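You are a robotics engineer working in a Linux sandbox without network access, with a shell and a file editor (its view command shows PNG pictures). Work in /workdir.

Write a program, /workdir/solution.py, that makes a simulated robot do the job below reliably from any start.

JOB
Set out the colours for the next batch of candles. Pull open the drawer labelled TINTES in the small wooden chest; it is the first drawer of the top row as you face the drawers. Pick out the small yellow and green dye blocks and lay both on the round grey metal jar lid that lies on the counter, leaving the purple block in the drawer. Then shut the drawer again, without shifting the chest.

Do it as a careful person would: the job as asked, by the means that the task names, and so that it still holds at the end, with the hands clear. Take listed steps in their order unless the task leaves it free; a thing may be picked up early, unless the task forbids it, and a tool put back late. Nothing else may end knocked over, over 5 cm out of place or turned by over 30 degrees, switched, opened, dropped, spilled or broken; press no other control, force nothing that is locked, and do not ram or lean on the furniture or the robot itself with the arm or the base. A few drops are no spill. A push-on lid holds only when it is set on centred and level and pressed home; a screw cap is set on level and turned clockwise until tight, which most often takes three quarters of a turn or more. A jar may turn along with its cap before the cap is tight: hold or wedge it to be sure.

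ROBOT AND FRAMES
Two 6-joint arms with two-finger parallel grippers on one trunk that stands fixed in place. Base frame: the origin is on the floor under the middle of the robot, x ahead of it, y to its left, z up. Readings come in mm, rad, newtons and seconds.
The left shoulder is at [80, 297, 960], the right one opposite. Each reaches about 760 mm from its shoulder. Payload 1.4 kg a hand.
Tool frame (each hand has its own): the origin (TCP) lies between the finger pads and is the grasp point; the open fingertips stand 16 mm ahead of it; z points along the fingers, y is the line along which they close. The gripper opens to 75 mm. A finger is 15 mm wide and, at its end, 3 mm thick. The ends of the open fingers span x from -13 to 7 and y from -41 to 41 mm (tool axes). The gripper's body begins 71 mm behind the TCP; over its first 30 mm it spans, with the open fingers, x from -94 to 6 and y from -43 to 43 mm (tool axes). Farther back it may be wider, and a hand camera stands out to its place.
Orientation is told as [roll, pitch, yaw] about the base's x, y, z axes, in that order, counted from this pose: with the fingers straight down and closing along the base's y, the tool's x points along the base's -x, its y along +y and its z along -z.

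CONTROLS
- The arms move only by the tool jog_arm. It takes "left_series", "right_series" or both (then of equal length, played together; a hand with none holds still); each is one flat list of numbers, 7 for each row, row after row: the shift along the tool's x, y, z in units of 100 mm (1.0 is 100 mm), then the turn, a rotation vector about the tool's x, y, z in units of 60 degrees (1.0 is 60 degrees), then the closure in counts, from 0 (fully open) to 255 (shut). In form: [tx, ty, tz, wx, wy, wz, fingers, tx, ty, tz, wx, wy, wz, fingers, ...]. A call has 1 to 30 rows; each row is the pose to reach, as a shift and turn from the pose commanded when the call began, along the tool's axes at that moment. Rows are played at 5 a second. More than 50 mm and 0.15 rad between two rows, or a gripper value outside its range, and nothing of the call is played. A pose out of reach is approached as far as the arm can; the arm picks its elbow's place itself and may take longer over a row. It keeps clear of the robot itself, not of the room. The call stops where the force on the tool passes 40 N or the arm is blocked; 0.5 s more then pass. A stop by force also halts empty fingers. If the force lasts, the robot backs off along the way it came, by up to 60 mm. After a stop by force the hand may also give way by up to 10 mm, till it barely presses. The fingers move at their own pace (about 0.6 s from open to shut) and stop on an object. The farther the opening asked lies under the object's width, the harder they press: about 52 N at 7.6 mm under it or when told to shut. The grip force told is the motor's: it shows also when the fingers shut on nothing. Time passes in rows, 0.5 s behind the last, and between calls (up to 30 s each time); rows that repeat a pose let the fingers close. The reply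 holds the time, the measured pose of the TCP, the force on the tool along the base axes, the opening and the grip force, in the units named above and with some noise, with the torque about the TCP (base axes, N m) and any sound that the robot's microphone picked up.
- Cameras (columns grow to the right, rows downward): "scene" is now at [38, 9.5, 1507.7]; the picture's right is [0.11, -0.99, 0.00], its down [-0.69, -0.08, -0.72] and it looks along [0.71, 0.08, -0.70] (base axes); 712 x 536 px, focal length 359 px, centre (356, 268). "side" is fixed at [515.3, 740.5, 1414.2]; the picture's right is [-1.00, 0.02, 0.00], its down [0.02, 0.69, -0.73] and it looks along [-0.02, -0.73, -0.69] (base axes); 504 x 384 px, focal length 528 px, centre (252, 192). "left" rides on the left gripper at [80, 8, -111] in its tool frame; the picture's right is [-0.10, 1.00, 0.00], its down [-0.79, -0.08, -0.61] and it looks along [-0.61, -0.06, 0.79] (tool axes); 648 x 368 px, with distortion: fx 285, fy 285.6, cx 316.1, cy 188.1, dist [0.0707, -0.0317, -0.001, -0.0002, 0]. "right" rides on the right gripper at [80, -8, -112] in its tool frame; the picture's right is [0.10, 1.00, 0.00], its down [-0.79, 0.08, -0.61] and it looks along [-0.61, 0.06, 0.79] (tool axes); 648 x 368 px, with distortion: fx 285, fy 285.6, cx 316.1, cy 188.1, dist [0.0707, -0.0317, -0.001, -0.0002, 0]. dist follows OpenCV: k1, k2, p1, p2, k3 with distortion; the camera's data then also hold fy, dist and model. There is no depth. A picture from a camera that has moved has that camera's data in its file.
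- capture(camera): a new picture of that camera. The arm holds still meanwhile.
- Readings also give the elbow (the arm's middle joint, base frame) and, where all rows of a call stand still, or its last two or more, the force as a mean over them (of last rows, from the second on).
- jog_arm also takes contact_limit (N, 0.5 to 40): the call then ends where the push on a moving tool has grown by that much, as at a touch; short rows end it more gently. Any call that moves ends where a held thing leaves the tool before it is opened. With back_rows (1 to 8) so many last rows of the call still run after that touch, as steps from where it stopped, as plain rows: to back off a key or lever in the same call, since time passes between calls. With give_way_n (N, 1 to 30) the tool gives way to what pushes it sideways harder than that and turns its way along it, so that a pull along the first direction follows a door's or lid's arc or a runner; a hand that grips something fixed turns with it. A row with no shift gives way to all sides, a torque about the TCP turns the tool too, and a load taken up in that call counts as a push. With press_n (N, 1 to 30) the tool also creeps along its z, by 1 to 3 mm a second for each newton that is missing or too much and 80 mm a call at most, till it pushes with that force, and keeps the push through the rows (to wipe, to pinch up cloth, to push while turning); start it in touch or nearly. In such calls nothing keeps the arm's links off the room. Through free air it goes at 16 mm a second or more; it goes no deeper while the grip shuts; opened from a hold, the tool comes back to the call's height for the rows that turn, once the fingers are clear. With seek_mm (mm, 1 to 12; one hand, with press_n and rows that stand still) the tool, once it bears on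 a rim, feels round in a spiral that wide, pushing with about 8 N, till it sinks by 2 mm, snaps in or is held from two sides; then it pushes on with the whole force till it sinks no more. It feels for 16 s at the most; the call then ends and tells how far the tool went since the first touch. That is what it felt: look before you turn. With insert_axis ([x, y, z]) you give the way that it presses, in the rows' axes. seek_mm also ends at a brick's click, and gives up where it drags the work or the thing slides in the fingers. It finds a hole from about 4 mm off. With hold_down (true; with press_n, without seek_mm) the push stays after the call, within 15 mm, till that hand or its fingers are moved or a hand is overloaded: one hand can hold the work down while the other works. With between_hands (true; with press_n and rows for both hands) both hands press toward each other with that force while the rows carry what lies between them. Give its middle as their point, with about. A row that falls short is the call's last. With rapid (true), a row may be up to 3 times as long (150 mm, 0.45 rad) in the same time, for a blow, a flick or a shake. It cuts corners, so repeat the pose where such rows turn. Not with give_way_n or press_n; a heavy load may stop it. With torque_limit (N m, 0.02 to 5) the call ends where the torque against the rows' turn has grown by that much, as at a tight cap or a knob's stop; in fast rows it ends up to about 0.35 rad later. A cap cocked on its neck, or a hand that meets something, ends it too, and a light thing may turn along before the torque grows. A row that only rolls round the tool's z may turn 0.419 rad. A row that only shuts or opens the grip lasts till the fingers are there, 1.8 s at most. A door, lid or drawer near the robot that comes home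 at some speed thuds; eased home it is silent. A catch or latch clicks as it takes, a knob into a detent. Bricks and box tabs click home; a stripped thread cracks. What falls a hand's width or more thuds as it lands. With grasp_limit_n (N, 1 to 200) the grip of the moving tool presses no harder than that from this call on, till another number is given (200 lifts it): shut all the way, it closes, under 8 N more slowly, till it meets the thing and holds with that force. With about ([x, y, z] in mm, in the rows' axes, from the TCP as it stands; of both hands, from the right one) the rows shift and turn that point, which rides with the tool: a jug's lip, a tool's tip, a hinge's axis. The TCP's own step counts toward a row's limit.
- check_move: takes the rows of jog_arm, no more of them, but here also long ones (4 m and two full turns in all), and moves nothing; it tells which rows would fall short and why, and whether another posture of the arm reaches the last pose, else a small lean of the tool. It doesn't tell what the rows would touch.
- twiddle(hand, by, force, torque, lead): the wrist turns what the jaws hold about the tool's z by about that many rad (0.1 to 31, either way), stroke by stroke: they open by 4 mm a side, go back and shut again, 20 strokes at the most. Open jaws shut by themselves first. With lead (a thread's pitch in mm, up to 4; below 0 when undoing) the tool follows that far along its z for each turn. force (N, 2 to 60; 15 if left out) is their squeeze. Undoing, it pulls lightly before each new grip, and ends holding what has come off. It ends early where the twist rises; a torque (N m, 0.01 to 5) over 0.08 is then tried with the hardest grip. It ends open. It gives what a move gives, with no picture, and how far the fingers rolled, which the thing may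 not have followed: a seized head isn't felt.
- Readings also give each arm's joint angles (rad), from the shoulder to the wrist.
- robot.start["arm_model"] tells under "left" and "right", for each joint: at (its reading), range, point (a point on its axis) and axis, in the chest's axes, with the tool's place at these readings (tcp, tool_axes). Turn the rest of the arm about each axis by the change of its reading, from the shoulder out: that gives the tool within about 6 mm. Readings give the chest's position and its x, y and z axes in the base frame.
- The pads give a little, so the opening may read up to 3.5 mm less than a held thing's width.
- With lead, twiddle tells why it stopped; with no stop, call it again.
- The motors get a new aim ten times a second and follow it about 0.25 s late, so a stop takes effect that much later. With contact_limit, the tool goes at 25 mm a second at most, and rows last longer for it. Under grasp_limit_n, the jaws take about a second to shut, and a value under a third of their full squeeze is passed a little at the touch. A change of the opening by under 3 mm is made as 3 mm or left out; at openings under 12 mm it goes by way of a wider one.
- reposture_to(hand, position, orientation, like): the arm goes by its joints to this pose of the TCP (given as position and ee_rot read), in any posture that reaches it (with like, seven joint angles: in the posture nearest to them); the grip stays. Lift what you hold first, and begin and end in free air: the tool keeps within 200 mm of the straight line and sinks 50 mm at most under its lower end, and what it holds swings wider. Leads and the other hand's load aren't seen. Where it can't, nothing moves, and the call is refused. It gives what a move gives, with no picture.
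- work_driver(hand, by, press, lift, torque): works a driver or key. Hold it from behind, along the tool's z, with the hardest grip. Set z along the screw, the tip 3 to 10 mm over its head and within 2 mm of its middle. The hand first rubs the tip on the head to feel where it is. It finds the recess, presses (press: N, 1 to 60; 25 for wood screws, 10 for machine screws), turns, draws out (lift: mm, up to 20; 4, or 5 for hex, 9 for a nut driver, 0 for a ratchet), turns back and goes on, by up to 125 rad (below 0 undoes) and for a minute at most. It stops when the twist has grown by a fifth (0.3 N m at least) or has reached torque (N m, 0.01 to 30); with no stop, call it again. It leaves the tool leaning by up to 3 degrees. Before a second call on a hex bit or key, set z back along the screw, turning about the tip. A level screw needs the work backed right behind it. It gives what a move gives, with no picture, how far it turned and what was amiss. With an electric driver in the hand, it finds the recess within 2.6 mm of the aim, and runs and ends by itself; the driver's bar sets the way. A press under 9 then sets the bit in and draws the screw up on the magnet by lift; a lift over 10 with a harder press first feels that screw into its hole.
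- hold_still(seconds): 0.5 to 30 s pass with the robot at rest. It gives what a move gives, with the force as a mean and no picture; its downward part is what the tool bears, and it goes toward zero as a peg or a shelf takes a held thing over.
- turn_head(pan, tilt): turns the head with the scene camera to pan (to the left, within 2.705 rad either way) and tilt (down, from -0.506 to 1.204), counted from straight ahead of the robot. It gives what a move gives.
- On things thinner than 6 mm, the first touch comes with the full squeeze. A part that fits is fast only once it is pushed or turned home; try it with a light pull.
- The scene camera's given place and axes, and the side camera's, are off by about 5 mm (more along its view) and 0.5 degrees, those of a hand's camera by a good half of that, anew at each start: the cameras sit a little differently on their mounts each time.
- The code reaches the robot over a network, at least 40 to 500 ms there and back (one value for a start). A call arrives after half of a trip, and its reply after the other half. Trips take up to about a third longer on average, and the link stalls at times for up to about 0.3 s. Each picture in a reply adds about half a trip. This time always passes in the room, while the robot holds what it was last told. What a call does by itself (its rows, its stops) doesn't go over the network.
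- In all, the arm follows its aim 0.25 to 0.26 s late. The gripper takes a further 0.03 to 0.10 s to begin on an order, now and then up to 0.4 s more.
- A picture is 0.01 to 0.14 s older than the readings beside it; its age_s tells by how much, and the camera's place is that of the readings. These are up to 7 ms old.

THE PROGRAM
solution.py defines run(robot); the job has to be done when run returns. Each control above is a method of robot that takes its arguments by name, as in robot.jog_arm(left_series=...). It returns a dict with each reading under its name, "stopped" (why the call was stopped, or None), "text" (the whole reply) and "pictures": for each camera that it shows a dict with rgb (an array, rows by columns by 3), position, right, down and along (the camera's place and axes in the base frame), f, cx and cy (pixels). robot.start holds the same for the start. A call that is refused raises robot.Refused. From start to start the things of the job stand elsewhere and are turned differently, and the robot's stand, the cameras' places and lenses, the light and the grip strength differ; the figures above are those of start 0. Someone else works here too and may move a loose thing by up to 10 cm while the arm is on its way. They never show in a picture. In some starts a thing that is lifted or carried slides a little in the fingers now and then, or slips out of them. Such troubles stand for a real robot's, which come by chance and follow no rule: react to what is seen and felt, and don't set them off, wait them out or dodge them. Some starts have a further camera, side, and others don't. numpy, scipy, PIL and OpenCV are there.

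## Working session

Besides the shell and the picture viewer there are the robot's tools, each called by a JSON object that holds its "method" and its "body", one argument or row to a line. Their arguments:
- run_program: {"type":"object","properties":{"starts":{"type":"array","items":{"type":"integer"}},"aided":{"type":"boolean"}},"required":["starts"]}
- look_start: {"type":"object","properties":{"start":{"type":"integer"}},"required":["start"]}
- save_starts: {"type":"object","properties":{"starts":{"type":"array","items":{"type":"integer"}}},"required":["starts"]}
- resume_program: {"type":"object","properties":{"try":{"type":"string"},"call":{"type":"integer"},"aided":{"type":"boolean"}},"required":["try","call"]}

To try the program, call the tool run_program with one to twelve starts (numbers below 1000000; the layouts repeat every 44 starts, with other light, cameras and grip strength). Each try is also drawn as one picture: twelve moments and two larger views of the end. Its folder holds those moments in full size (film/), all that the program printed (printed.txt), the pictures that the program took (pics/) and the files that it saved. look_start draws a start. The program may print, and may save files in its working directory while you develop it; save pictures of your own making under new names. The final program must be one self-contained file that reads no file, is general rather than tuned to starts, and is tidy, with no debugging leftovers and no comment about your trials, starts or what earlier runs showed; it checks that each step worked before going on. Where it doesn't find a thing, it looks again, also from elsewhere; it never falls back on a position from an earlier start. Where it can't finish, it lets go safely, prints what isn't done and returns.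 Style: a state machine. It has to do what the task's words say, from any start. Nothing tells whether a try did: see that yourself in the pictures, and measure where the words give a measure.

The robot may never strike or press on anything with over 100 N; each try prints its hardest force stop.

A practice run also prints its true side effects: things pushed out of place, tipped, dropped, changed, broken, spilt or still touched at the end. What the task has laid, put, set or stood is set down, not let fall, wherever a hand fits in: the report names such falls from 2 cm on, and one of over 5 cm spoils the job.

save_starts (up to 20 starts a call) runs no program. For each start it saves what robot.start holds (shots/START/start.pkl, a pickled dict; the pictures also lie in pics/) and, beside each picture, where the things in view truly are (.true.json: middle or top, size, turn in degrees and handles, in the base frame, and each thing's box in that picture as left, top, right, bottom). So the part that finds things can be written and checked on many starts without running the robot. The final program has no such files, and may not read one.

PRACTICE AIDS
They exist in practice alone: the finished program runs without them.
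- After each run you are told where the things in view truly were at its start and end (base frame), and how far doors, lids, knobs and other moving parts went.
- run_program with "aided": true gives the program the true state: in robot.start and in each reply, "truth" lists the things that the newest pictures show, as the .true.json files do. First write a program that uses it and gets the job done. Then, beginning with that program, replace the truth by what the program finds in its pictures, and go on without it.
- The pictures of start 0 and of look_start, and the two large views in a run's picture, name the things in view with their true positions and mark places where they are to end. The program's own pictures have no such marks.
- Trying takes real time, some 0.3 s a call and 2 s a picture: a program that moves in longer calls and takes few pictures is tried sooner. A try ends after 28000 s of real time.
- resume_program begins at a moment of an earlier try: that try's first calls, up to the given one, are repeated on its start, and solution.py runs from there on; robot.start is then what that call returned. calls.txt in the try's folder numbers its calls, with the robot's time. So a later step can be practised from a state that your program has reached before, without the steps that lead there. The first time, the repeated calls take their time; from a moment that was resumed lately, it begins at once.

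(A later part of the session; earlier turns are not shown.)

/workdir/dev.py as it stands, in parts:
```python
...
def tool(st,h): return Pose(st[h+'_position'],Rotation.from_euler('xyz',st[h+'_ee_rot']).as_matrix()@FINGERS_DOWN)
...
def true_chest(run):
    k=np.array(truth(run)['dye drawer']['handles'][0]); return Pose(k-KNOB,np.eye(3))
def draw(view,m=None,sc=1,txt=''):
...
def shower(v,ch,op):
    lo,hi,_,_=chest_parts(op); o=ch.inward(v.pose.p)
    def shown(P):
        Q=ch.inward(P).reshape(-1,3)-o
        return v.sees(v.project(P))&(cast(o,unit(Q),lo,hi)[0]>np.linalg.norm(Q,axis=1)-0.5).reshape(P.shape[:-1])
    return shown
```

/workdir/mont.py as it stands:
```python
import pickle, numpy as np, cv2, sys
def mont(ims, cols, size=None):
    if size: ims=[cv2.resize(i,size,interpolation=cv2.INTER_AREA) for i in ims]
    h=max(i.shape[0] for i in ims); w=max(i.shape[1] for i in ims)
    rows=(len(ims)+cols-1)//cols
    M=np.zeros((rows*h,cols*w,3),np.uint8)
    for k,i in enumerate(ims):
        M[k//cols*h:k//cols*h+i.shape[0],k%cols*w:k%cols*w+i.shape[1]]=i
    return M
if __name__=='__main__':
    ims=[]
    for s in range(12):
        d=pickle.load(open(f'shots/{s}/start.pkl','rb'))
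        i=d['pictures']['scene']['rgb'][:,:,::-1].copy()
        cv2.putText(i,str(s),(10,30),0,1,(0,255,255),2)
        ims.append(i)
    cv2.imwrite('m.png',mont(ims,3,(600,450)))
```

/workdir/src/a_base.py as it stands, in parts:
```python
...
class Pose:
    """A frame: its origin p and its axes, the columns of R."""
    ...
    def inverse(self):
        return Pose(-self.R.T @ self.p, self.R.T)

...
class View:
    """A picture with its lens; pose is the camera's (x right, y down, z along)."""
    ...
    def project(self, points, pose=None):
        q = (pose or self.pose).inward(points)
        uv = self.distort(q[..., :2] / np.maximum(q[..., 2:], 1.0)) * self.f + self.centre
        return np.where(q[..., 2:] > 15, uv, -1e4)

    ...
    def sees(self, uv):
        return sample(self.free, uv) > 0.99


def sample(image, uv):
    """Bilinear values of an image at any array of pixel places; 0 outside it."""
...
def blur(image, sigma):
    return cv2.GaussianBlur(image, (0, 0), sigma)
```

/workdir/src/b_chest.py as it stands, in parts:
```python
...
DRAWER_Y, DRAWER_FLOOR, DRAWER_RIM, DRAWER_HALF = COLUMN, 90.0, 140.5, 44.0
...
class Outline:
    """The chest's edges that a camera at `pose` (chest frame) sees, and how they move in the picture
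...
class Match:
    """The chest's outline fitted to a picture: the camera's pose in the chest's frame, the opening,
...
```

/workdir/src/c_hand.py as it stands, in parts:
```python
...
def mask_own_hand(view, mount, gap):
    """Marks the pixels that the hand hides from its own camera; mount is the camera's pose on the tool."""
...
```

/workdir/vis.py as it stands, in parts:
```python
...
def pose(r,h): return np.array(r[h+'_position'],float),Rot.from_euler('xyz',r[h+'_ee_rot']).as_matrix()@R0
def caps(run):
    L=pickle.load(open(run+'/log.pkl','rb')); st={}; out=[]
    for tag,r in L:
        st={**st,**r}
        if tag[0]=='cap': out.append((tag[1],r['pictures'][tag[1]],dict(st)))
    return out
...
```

```bash
cd /workdir; cat an1.py; echo ------; cat t9.py; echo -----; cat e5.py; echo -----; cat lib0.py; echo ----; cat plan0.py; echo ----; cat kin.py
```

```text
from dev import *
out={}
for s in (5,7,17,23,28,84):
    run='runs/007_start%d'%s; ch=true_chest(run); rec=[]; op=0; ims=[]
    L=pickle.load(open(run+'/log.pkl','rb')); model=L[0][1]['arm_model']
    last={}
    for k,(c,p,st) in enumerate(caps(run)):
        o=[t['now'] for t in st['truth'] if t['name']=='dye drawer']; op=o[0] if o else op
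        if c not in('left','right'): continue
        v=View(p); mount=tool(st,c).inverse()@v.pose; mask_own_hand(v,mount,st[c+'_finger_gap'])
        p0=ch.inverse()@v.pose
        m=Match(v,p0,op,np.diag([10,10,10,.07,.07,.07,0.5])**2)
        if m.share<0.8 and c in last:
            m2=Match(v,ch.inverse()@(v.pose@last[c]),op,np.diag([5,5,5,.03,.03,.03,0.5])**2)
            if m2.count>m.count: m=m2
        if m.share>0.8 and m.count>100: last[c]=v.pose.inverse()@ch@m.pose
        d=p0.way_to(m.pose); tt=tool(st,c).way_to(ch@m.pose@mount.inverse())
        sd=np.sqrt(np.diag(np.linalg.inv(m.told[:6,:6]+1e-6*np.eye(6))))
        print(s,'%2d'%k,c[0],np.array(st[c+'_position']).round(),'cam',d[:3].round(1),np.degrees(d[3:]).round(1),'tcp',tt[:3].round(1),m.count,'%.2f'%m.share,'sd',sd[:3].max().round(1))
        rec.append(dict(k=k,hand=c,q=np.array(st[c+'_joint angles']),read=v.pose,true=ch@m.pose,told=m.told,count=m.count,share=m.share,tool=tool(st,c),force=st[c+'_force']))
        ims.append(draw(v,m,txt='%d %d %s %.2f'%(s,k,c,m.share)))
    out[s]=(model,[{k:((v.p,v.R) if isinstance(v,Pose) else v) for k,v in r.items()} for r in rec])
    cv2.imwrite('tour%d.png'%s,mont(ims,5,(400,227)))
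pickle.dump(out,open('an1.pkl','wb'))
------
from dev import *
D=pickle.load(open('an1.pkl','rb')); ims=[]
for s,k in ((7,20),(7,21),(7,10),(7,9)):
    run='runs/007_start%d'%s; C=caps(run); ch=true_chest(run); r=[r for r in D[s][1] if r['k']==k][0]
    c,p,st=C[k]; op=[t['now'] for t in st['truth'] if t['name']=='dye drawer'][0]; v=View(p); mask_own_hand(v,tool(st,c).inverse()@v.pose,st[c+'_finger_gap'])
    m=Match(v,ch.inverse()@Pose(*r['true']),op,np.diag([2,2,2,.005,.005,.005,0.5])**2,search=False)
    ims.append(draw(v,m,3)[:660,480:1480])
cv2.imwrite('m.png',mont(ims,2))
-----
import re,json
def run(robot):
    b=Bot(robot); out=[]
    park={'left':[300,380,1000],'right':[290,-440,1000]}
    def probe(h,poses):
        p0,Ra=b.cmd[h]; rows=[]
        for p,R in poses: rows+=list(Ra.T@(np.array(p)-p0)/100)+list(Rot.from_matrix(Ra.T@R).as_rotvec()/(np.pi/3))+[0]
        return robot.check_move(**{h+'_series':[float(x) for x in rows]})['text']
    try:
        for h in park: b.go(h,park[h],ori(0,0,0))
        for h,y,yaws in (('right',-73,(0,20,40,60,90,-30)),('left',-73,(0,-30,-60,-90)),('left',230,(0,-40))):
            for yaw in yaws:
                for pitch in (-10,-20,-30,-45,-60):
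                    for z in ((828,) if yaw else (800,828,860,900,940)):
                        R=ori(0,pitch,yaw)
                        t=probe(h,[([360,y,1000],R),([360,y,z],R),([60,y,z],R)])
                        out.append((h,y,yaw,pitch,z,t))
        json.dump(out,open('probe.json','w'))
        h='right'; R=ori(0,-30,30); P=np.array([450,-100,980.])
        b.go(h,P,R)
        for d in np.r_[np.eye(3),-np.eye(3)]*30:
            b.go(h,P+d,R,step=5); b.go(h,P,R,step=5)
            for k in range(4):
                e=P-b.pose(h)[0]; eR=R@b.pose(h)[1].T
                b.go(h,b.cmd[h][0]+e,eR@b.cmd[h][1]); print('  ERR',b.pose(h)[0]-P)
    finally: b.save()
-----
import numpy as np, cv2, pickle
from scipy.spatial.transform import Rotation as Rot
np.set_printoptions(precision=1,suppress=True,linewidth=200)
R0=np.diag([-1.,1,-1])
def ori(r,p,y): return Rot.from_euler('xyz',[r,p,y],degrees=True).as_matrix()@R0
def eul(R): return Rot.from_matrix(R@R0).as_euler('xyz',degrees=True)
class Bot:
    def __init__(s,robot):
        s.r=robot; s.last=robot.start; s.log=[]; s.truth={}
        s.st=dict(robot.start); s.grip={'left':0,'right':0}
        s.note(robot.start,'start')
        s.cmd={h:s.pose(h) for h in('left','right')}
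    def note(s,rep,tag):
        s.last=rep; s.st.update(rep)
        tr=rep.get('truth')
        if tr:
            if isinstance(tr,dict): tr=tr.get('things',[])
            for t in tr: s.truth[t['name']]=t
        s.log.append((tag,{k:v for k,v in rep.items()}))
        return rep
    def pose(s,h): return np.array(s.st[h+'_position'],float),Rot.from_euler('xyz',s.st[h+'_ee_rot']).as_matrix()@R0
    def go(s,h,p,R=None,grip=None,step=30,rstep=0.12,hold=0,**kw):
        p0,Ra=s.cmd[h]
        if R is None: R=Ra
        if p is None: p=p0
        p=np.array(p,float)
        if grip is not None: s.grip[h]=grip
        d=Ra.T@(p-p0); w=Rot.from_matrix(Ra.T@R).as_rotvec()
        n=int(max(1,np.ceil(np.linalg.norm(d)/step),np.ceil(np.linalg.norm(w)/rstep))); n=min(n,30-hold)
        rows=[]
        for k in list(range(1,n+1))+[n]*hold: rows+=list(d*k/n/100)+list(w*k/n/(np.pi/3))+[s.grip[h]]
        rep=s.note(s.r.jog_arm(**{h+'_series':[float(x) for x in rows]},**kw),('go',h,p,R))
        s.cmd[h]=(p,R)
        pm,Rm=s.pose(h)
        print(h,'cmd',p,eul(R),'err',pm-p,np.degrees(Rot.from_matrix(Rm@R.T).as_rotvec()),'F',rep[h+'_force'],'gap',rep[h+'_finger_gap'],rep[h+'_finger_force'],'t',rep['t'],rep['stopped'],list(rep.get('pictures',{})))
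        if rep['stopped'] or any('out of reach' in k for k in rep): s.cmd[h]=(pm,Rm); print(rep['stopped'],[(k,v) for k,v in rep.items() if ' ' in k and 'joint' not in k and 'chest' not in k and 'head' not in k])
        return rep
    def cap(s,c):
        return s.note(s.r.capture(camera=c),('cap',c))['pictures'][c]
    def head(s,pan,tilt): return s.note(s.r.turn_head(pan=pan,tilt=tilt),'head')
    def save(s): pickle.dump(s.log,open('log.pkl','wb'))
----
import numpy as np, pickle
from scipy.spatial.transform import Rotation as Rot
import kin
from lay import layout
R0=np.diag([-1.,1,-1])
class Kin:
    def __init__(s,m,h=960.):
        P=np.array(m['point'])+[0,0,h]; A=np.array(m['axis']); at=m['at']; s.rng=np.array(m['range'])[[0,1,3,4,5,6]]
        s.base=P[0]; s.sg=A[0][2]
        n=A[1]; r=np.array([n[1],-n[0],0]); pl=lambda p:np.array([(p-s.base)@r,p[2]])
        s.sh=pl(P[1]); u=pl(P[3])-s.sh; f=pl(P[4])-pl(P[3])
        s.l1,s.l2=np.linalg.norm(u),np.linalg.norm(f)
        W=P[5]+A[5]*((P[6]-P[5])@A[5]); s.l3=np.linalg.norm(W-P[4])
        T=np.array(m['tool_axes']); s.w=T@(W-np.array(m['tcp'])-[0,0,h])
        el=lambda v:np.arctan2(v[1],v[0])
        s.o2=at[1]+el(u); s.o3=at[3]-(el(u)-el(f)); s.o4=at[4]-(el(f)-el(pl(W)-pl(P[4])))
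    def slack(s,p,R):
        W=p+R@s.w; d=W[...,:2]-s.base[:2]; rad=np.linalg.norm(d,axis=-1); r=np.concatenate([d/rad[...,None],0*rad[...,None]],-1)
        z=R[...,:,2]; zr=(z*r).sum(-1); e3=np.arctan2(z[...,2],zr)
        n=np.stack([-r[...,1],r[...,0],0*rad],-1); q5=np.arccos(np.clip((z*n).sum(-1),-1,1))
        a=rad-s.l3*np.cos(e3)-s.sh[0]; b=W[...,2]-s.l3*np.sin(e3)-s.sh[1]; D=np.hypot(a,b)
        c=np.clip((D*D-s.l1**2-s.l2**2)/(2*s.l1*s.l2),-1,1); bend=np.arccos(c)
        e1=np.arctan2(b,a)+np.arctan2(s.l2*np.sin(bend),s.l1+s.l2*c); e2=e1-bend
        a5=np.cross(n,z); a5/=np.linalg.norm(a5,axis=-1,keepdims=True)
        q6=np.arctan2((R[...,:,1]*a5).sum(-1),(R[...,:,0]*a5).sum(-1))
        return s.l1+s.l2-D,np.stack([s.o2-e1,s.o3+bend,s.o4+e2-e3,q5,q6],-1)
K={h:Kin(kin.M[h]) for h in('left','right')}
def hand(gap):
    zs=np.array([16,12,8,2,-4,-12,-19,-25,-30,-35,-40,-46,-52,-58,-66,-71,-85,-100.])
    back=np.interp(-zs,[-16,-8,4,12,25,35,40,46,52,71],[-5.6,-12,-21.4,-28.4,-39,-50,-58,-71.5,-89,-94])
    th=np.interp(-zs,[-16,0,13,30,55],[2.5,4.3,6.5,14,24])
    P=[]
    for z,b,t in zip(zs,back,th):
        y=gap/2+t if z>-70 else max(43,gap/2+t)
        for x in np.linspace(6.5,b,6):
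            for sg in(-1,1):
                P.append([x,sg*y,z])
                if z>0: P.append([x,sg*gap/2,z])
    return np.array(P)
def sdf(P,lo,hi):
    d=np.maximum(np.array(lo)-P,P-np.array(hi)); return np.linalg.norm(np.maximum(d,0),axis=-1)+np.minimum(d.max(-1),0)
def oris(ys,ps,rs):
    g=np.array([(y,p,r) for y in ys for p in ps for r in rs],float)
    return g,Rot.from_euler('ZXY',g[:,[0,2,1]],degrees=True).as_matrix()@R0
def best(side,F,s,blk,others,gap=24):
    # F: chest front point at drawer centre y
    c=np.array([F[0]-s+blk[0],F[1]+blk[1],810.])
    g,R=oris([blk[2]+a+b for a in(-90,0,90) for b in(-20,-10,0,10,20)],range(-50,15,5),range(-20,21,5))
    H=hand(gap); Q=np.einsum('nij,pj->npi',R,H)
    tip=R@np.array([1.,0,13]); p=c-tip; p[:,2]=811-Q[:,:,2].min(1)
    Q=Q+p[:,None,:]-[F[0]-s,F[1],0]
    boxes=[([-4,-48.4,800],[1,48.4,872.5]),([1,-48,800],[5,48,860.5]),([0,44,800],[130,48,860.5]),([0,-48,800],[130,-44,860.5]),([s,-272,860],[s+150,58,882])]
    cl=np.min([sdf(Q,*b).min(1) for b in boxes],0)
    for o in others:
        Rb=Rot.from_euler('z',o[2],degrees=True).as_matrix()
        cl=np.minimum(cl,sdf((Q-[o[0],o[1],814])@Rb,[-7,-7,-4],[7,7,4]).min(1)+3)
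    sl,q=K[side].slack(p,R)
    ok=(sl>8)&(q[:,2]<1.5)&(np.abs(q[:,4])<1.95)
    mis=np.abs((g[:,0]-blk[2]+45)%90-45)
    sc=np.where(ok,np.minimum(cl,9)-0.1*mis-0.15*np.abs(g[:,2]),-99)
    i=sc.argmax(); return '%5.1f %-16s'%(cl[i],g[i].astype(int).tolist()) if ok[i] else ' '*22
if __name__=='__main__':
    for h in K:
        p=np.array([400,50,850.]); R=kin.ori(10,-20,15); print(kin.ik(h,p,R)[0],K[h].slack(p,R),K[h].l1,K[h].l2,K[h].l3,K[h].w)
    Y,G,Pu=(40.4,24,0),(52.4,0,20),(64.4,-24,40)
    for s in range(44):
        k,l=layout(s); F=k+[18,0,0]
        print('%2d'%s,k[:2],'L green',best('left',F,96,G,[Y,Pu]),'yel',best('left',F,96,Y,[Pu]),'| R green',best('right',F,96,G,[Y,Pu]),'yel',best('right',F,96,Y,[Pu]))
----
import numpy as np, pickle
from scipy.spatial.transform import Rotation as Rot
from scipy.optimize import least_squares
R0=np.diag([-1.,1,-1])
def ori(r,p,y): return Rot.from_euler('xyz',[r,p,y],degrees=True).as_matrix()@R0
M=pickle.load(open('/workdir/shots/0/start.pkl','rb'))['arm_model']
IDX=[0,1,3,4,5,6]
def fk(side,q,pts=False):
    m=M[side]; R=np.eye(3); t=np.zeros(3); P=[]
    for k,i in enumerate(IDX):
        a=np.array(m['axis'][i]); p=np.array(m['point'][i])+[0,0,960]
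        P.append(R@p+t)
        Ri=Rot.from_rotvec(a/np.linalg.norm(a)*(q[k]-m['at'][i])).as_matrix()
        t=t+R@(p-Ri@p); R=R@Ri
    pos=R@(np.array(m['tcp'])+[0,0,960])+t; Rt=R@np.array(m['tool_axes']).T
    return (pos,Rt,P) if pts else (pos,Rt)
def ik(side,pos,R,q0=None):
    m=M[side]; lo=np.array([m['range'][i][0] for i in IDX]); hi=np.array([m['range'][i][1] for i in IDX])
    if q0 is None: q0=np.array([m['at'][i] for i in IDX])
    def f(q):
        p,Rq=fk(side,q); return np.r_[p-pos,200*Rot.from_matrix(R.T@Rq).as_rotvec()]
    r=least_squares(f,q0,bounds=(lo,hi))
    return r.x,np.linalg.norm(r.fun),np.minimum(r.x-lo,hi-r.x).min()
if __name__=='__main__':
    for k in [(303,-73),(358,-123),(527,-180),(527,129),(659,-73),(628,-73),(477,19)]:
        for side in ['left','right']:
            out=[]
            for pitch in [-20,-35,-50,-70]:
                o=[]
                for dx in (0,-100):
                    q,e,mg=ik(side,np.array([k[0]+dx,k[1],828.]),ori(0,pitch,0))
                    o.append('%4.0f/%.2f'%(e,mg))
                out.append(' '.join(o))
            print(k,side,' | '.join(out))
    print('lid')
    for k in [(718,278),(722,194),(637,-8),(623,24),(714,142),(670,71),(382,230),(402,68),(415,19)]:
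        for side in ['left','right']:
            out=[]
            for pitch in [0,-10,-20,-35]:
                q,e,mg=ik(side,np.array([k[0],k[1],750.]),ori(0,pitch,0))
                out.append('%4.0f/%.2f'%(e,mg))
            print(k,side,' | '.join(out))
```

```bash
cd /workdir; cat > t10.py <<'E'
from dev import *
D=pickle.load(open('an1.pkl','rb')); ims=[]
for s in (7,17,28):
    run='runs/007_start%d'%s; C=caps(run); ch=true_chest(run)
    for r in D[s][1]:
        c,p,st=C[r['k']]; o=[t['now'] for t in st['truth'] if t['name']=='dye drawer']
        cp=ch.inverse()@Pose(*r['true'])
        print(s,r['k'],c,o,cp.p.round(),cp.R[:,2].round(2),r['count'],round(r['share'],2))
E
python t10.py
```

```text
7 0 left [0.0] [-310.  421.  387.] [ 0.56 -0.07 -0.83] 220 0.83
7 1 right [0.0] [-335. -405.  395.] [ 0.6   0.03 -0.8 ] 249 0.87
7 3 left [0.0] [-212.  119.  143.] [ 0.98 -0.05 -0.17] 324 0.95
7 4 left [0.0] [-178.  110.  140.] [ 0.98 -0.05 -0.17] 275 0.96
7 5 left [-0.0] [-155.  112.  140.] [ 0.98 -0.04 -0.18] 222 0.97
7 6 left [93.3] [-248.  113.  137.] [ 0.99 -0.04 -0.17] 305 0.98
7 8 right [93.4] [-211.  104.  245.] [ 0.95  0.03 -0.3 ] 300 0.98
7 9 right [93.4] [-166.   30.  280.] [ 0.68  0.58 -0.45] 120 0.85
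7 10 right [93.4] [-83. -20. 272.] [ 0.06  0.92 -0.4 ] 63 0.94
7 11 right [93.6] [-84. -19. 228.] [ 0.05  0.9  -0.43] 47 0.89
7 12 left [96.6] [-174.  119.  298.] [ 0.76 -0.03 -0.64] 359 0.92
7 13 left [96.6] [-174.  119.  268.] [ 0.76 -0.03 -0.65] 318 0.94
7 14 left [96.6] [-154.  118.  280.] [ 0.76 -0.03 -0.64] 298 0.91
7 15 left [96.6] [-172.  137.  272.] [ 0.74 -0.02 -0.67] 277 0.92
7 16 left [96.6] [-172.  101.  279.] [ 0.76 -0.04 -0.65] 360 0.96
7 17 left [96.6] [-171.  116.  287.] [ 0.75 -0.03 -0.66] 340 0.92
7 18 left [96.6] [-195.  121.  250.] [ 0.93 -0.04 -0.37] 305 0.97
7 19 left [96.6] [-148.  188.  279.] [ 0.63 -0.59 -0.51] 266 0.96
7 20 left [96.6] [-72. 233. 267.] [ 0.01 -0.91 -0.41] 123 0.9
7 21 left [96.6] [-71. 231. 240.] [ 0.02 -0.91 -0.41] 88 0.95
7 22 left [96.6] [-56. 183. 285.] [ 0.03 -0.74 -0.67] 71 0.76
7 23 left [96.6] [-162.   60.  283.] [ 0.72  0.39 -0.57] 206 0.89
7 24 left [96.6] [ 23. 309.  96.] [ 0.91 -0.36 -0.18] 26 0.96
7 25 left [96.6] [ 37. 286.  75.] [ 0.96 -0.2  -0.17] 23 0.96
17 0 left [0.0] [-460.  570.  394.] [ 0.54 -0.04 -0.84] 129 0.94
17 1 right [0.0] [-467. -265.  384.] [ 0.63  0.01 -0.78] 110 0.92
17 3 right [0.0] [-225.  106.  143.] [ 0.99  0.01 -0.12] 325 0.96
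17 4 right [0.0] [-177.  107.  135.] [ 0.99  0.01 -0.11] 251 0.97
17 5 right [-0.0] [-157.  105.  134.] [ 0.99  0.02 -0.11] 179 0.95
17 6 right [92.6] [-250.  105.  130.] [ 1.    0.02 -0.09] 314 0.97
17 8 right [92.7] [-210.  102.  237.] [ 0.95  0.01 -0.33] 331 0.94
17 9 left [92.7] [-220.  344.  138.] [ 0.79 -0.3  -0.53] 69 0.96
17 10 left [92.7] [-211.  346.   68.] [ 0.87 -0.36 -0.34] 150 0.95
17 11 left [92.7] [-208.  339.   71.] [ 0.87 -0.32 -0.37] 133 0.98
28 0 left [0.0] [-332.  550.  387.] [ 0.62 -0.02 -0.78] 131 0.87
28 1 right [0.0] [-337. -285.  390.] [ 0.62  0.08 -0.78] 195 0.84
28 3 right [0.0] [-225.   96.  144.] [ 0.99  0.09 -0.12] 309 0.97
28 4 right [0.0] [-178.   96.  135.] [ 0.99  0.09 -0.12] 219 0.94
28 5 right [-0.0] [-157.   96.  134.] [ 0.99  0.09 -0.13] 181 0.91
28 6 right [92.3] [-250.   96.  131.] [ 0.99  0.09 -0.11] 289 0.98
28 8 right [92.4] [-186.   98.  299.] [ 0.79  0.09 -0.6 ] 351 0.96
28 9 right [92.4] [-185.   98.  270.] [ 0.79  0.09 -0.61] 298 0.98
28 10 right [92.4] [-166.   98.  281.] [ 0.8   0.08 -0.6 ] 306 0.93
28 11 right [92.4] [-185.   78.  270.] [ 0.78  0.08 -0.62] 321 0.95
28 12 right [92.4] [-183.  114.  278.] [ 0.79  0.09 -0.61] 282 0.97
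28 13 right [92.4] [-184.  100.  287.] [ 0.78  0.08 -0.62] 318 0.93
28 14 right [92.4] [-206.   95.  250.] [ 0.94  0.08 -0.32] 291 0.98
28 15 right [92.4] [-155.   24.  279.] [ 0.63  0.63 -0.46] 114 0.88
28 16 right [92.4] [-70. -19. 266.] [-0.    0.93 -0.36] 50 0.82
28 17 right [92.4] [-74. -19. 239.] [ 0.02  0.92 -0.38] 33 0.61
28 18 right [92.4] [-67.  22. 301.] [-0.01  0.77 -0.64] 57 0.97
28 19 right [92.4] [-172.  154.  285.] [ 0.76 -0.34 -0.55] 362 0.95
28 20 left [92.4] [-206.  113.  249.] [ 0.96 -0.05 -0.27] 334 0.96
28 21 left [92.4] [-157.  183.  276.] [ 0.67 -0.6  -0.43] 285 0.93
28 22 left [92.4] [-76. 227. 270.] [ 0.05 -0.92 -0.39] 135 0.89
28 23 left [92.4] [-76. 223. 226.] [ 0.04 -0.91 -0.41] 84 0.95
28 24 left [92.4] [-231.  385.  184.] [ 0.86 -0.36 -0.37] 251 0.97
28 25 left [92.4] [-205.  383.   93.] [ 0.92 -0.37 -0.1 ] 270 0.92
28 26 left [92.4] [-193.  368.   71.] [ 0.97 -0.22 -0.12] 89 0.93
```

```bash
cd /workdir; cat > t10.py <<'E'
from dev import *
D=pickle.load(open('an1.pkl','rb')); ims=[]
for s,k in ((7,14),(7,21),(28,10),(28,18)):
    run='runs/007_start%d'%s; C=caps(run); ch=true_chest(run); r=[r for r in D[s][1] if r['k']==k][0]
    c,p,st=C[k]; op=[t['now'] for t in st['truth'] if t['name']=='dye drawer'][0]; v=View(p)
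    cp=ch.inverse()@Pose(*r['true'])
    uv=v.project(np.array([-op+50,DRAWER_Y,120]),cp).astype(int)
    im=draw(v,None,4); x0=int(np.clip(uv[0]*4-480,0,im.shape[1]-960)); y0=int(np.clip(uv[1]*4-380,0,im.shape[0]-760))
    ims.append(im[y0:y0+760,x0:x0+960])
cv2.imwrite('m.png',mont(ims,2))
E
python t10.py
```

```text
(no output)
```

View /workdir/m.png

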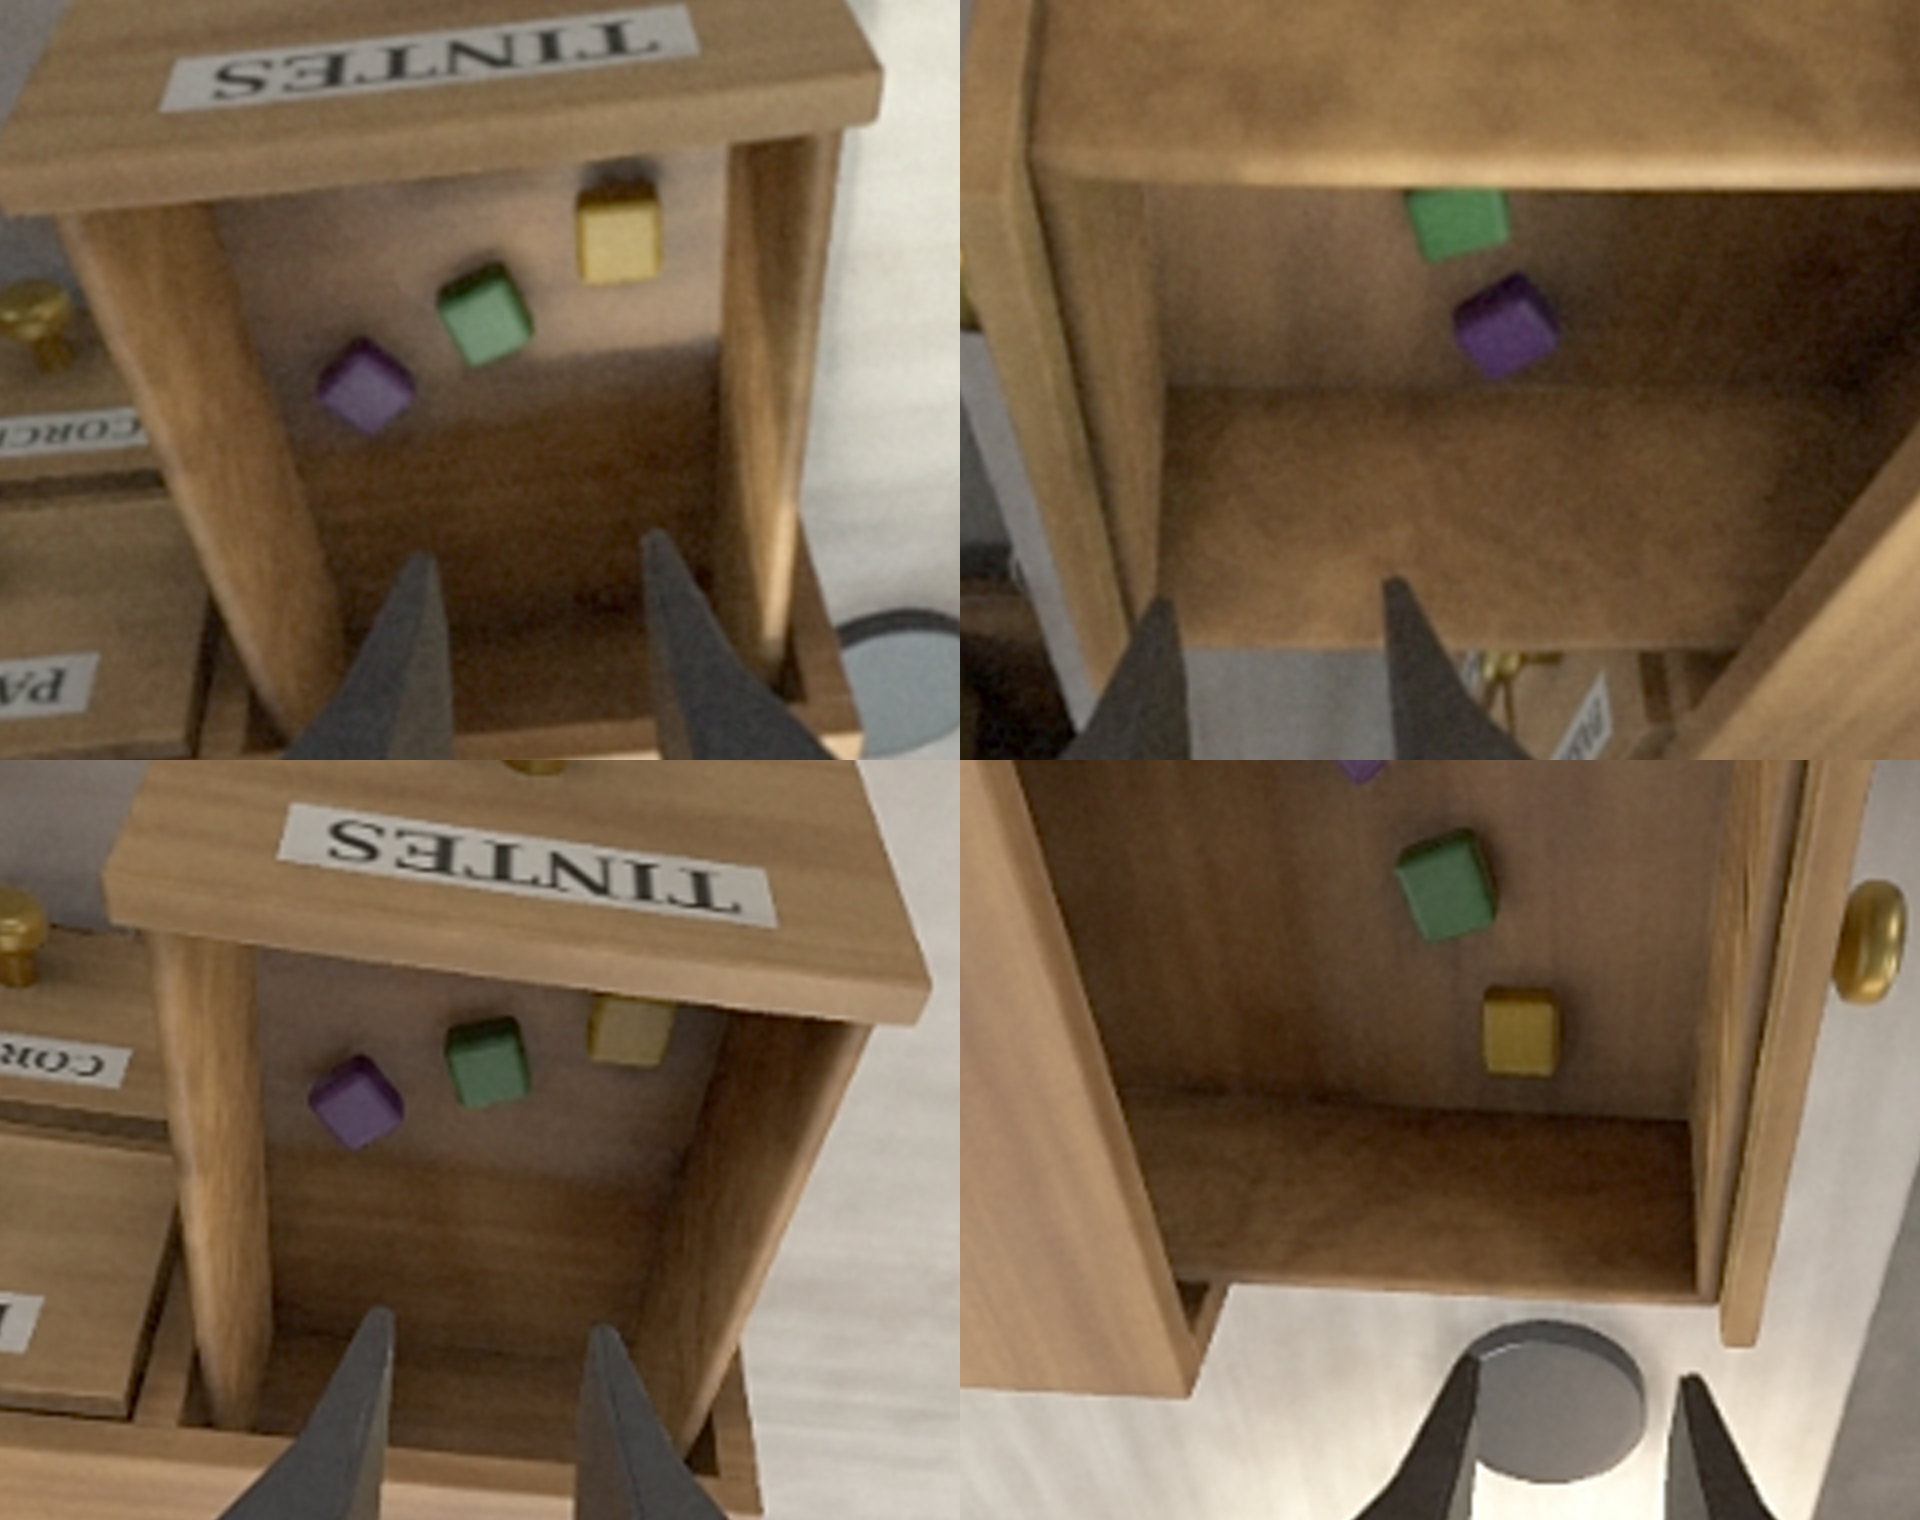

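```bash
cd /workdir; cat > t11.py <<'E'
from dev import *
import dev
D=pickle.load(open('an1.pkl','rb'))
orig=Outline.__init__
def init(self,view,pose,opening,side=2.0):
    orig(self,view,pose,opening,side)
    x=self.points[:,0]+opening*self.rides
    keep=~(self.rides&(x>1.01))&~(self.rides&(np.abs(self.points[:,2]-DRAWER_RIM)<0.01))
    for n in 'points uv normal sign label rides motion'.split(): setattr(self,n,getattr(self,n)[keep])
Outline.__init__=init
ys=np.arange(-56,56,0.125); zs=np.arange(80,160,0.125)
acc=np.zeros((len(zs),len(ys),3),np.float32); n=0; P={}
for s in (5,7,17,23,28,84):
    run='runs/007_start%d'%s; C=caps(run); ch=true_chest(run); op=0
    for r in D[s][1]:
        c,p,st=C[r['k']]; o=[t['now'] for t in st['truth'] if t['name']=='dye drawer']; op=o[0] if o else op
        cp=ch.inverse()@Pose(*r['true'])
        if op<50 or cp.p[2]<180 or np.linalg.norm(cp.p-[-50,107,120])>260: continue
        v=View(p); mask_own_hand(v,tool(st,c).inverse()@v.pose,st[c+'_finger_gap'])
        m=Match(v,cp,op,np.diag([3,3,3,.02,.02,.02,0.1])**2,search=False)
        sd=np.sqrt(np.diag(np.linalg.inv(m.told[:6,:6]+1e-6*np.eye(6))))
        print(s,r['k'],cp.p.round(),m.pose.p-cp.p,m.count,round(m.share,2),sd[:3])
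        if sd[:3].max()>1.0: continue
        P[s,r['k']]=(m.pose.p,m.pose.R,op)
        sh=shower(v,Pose([0,0,0],np.eye(3)),op)
        G=np.stack(np.broadcast_arrays(0,ys[None]+DRAWER_Y,zs[:,None]),-1).astype(float)
        tot=0;cnt=0
        for x in np.arange(-op+35,-12,5):
            uv=v.project(G+[x,0,0],m.pose); w=v.sees(uv)
            tot=tot+np.log(sample(v.rgb,uv)+10)*w[...,None]; cnt=cnt+w
        mean=np.float32(tot/np.maximum(cnt,1)[...,None]); mean=blur(mean,1.5)
        g=np.sqrt(sum((d**2).sum(-1) for d in np.gradient(mean,axis=(0,1))))*cv2.erode(np.float32(cnt==cnt.max()),np.ones((15,15)))
        g=np.clip(g/0.06,0,1)**2
        k=0 if m.pose.p[1]<DRAWER_Y-45 else (2 if m.pose.p[1]>DRAWER_Y+45 else 1)
        acc[...,k]+=g; n+=1
im=(255*np.clip(acc/np.percentile(acc,99.5,axis=(0,1)),0,1)).astype(np.uint8)[::-1]
im=cv2.resize(im,None,fx=2,fy=2)
for y in range(-50,51,10):
    x=int((y+56)*16); cv2.line(im,(x,0),(x,1280),(90,90,90),1); cv2.putText(im,str(y),(x,14),0,0.5,(255,255,255))
for z in range(90,160,10):
    y=int((160-z)*16); cv2.line(im,(0,y),(1800,y),(90,90,90),1); cv2.putText(im,str(z),(0,y),0,0.5,(255,255,255))
cv2.imwrite('m.png',im); pickle.dump(P,open('poses.pkl','wb'))
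E
python t11.py
```

```text
Traceback (most recent call last):
  File "/workdir/t11.py", line 20, in <module>
    m=Match(v,cp,op,np.diag([3,3,3,.02,.02,.02,0.1])**2,search=False)
  File "/workdir/src/b_chest.py", line 154, in __init__
    line = Outline(view, pose.nudged(total), opening + total[6])
  File "/workdir/t11.py", line 8, in init
    keep=~(self.rides&(x>1.01))&~(self.rides&(np.abs(self.points[:,2]-DRAWER_RIM)<0.01))
           ~~~~~~~~~~^^~~~~~~~
TypeError: ufunc 'bitwise_and' not supported for the input types, and the inputs could not be safely coerced to any supported types according to the casting rule ''safe''
```

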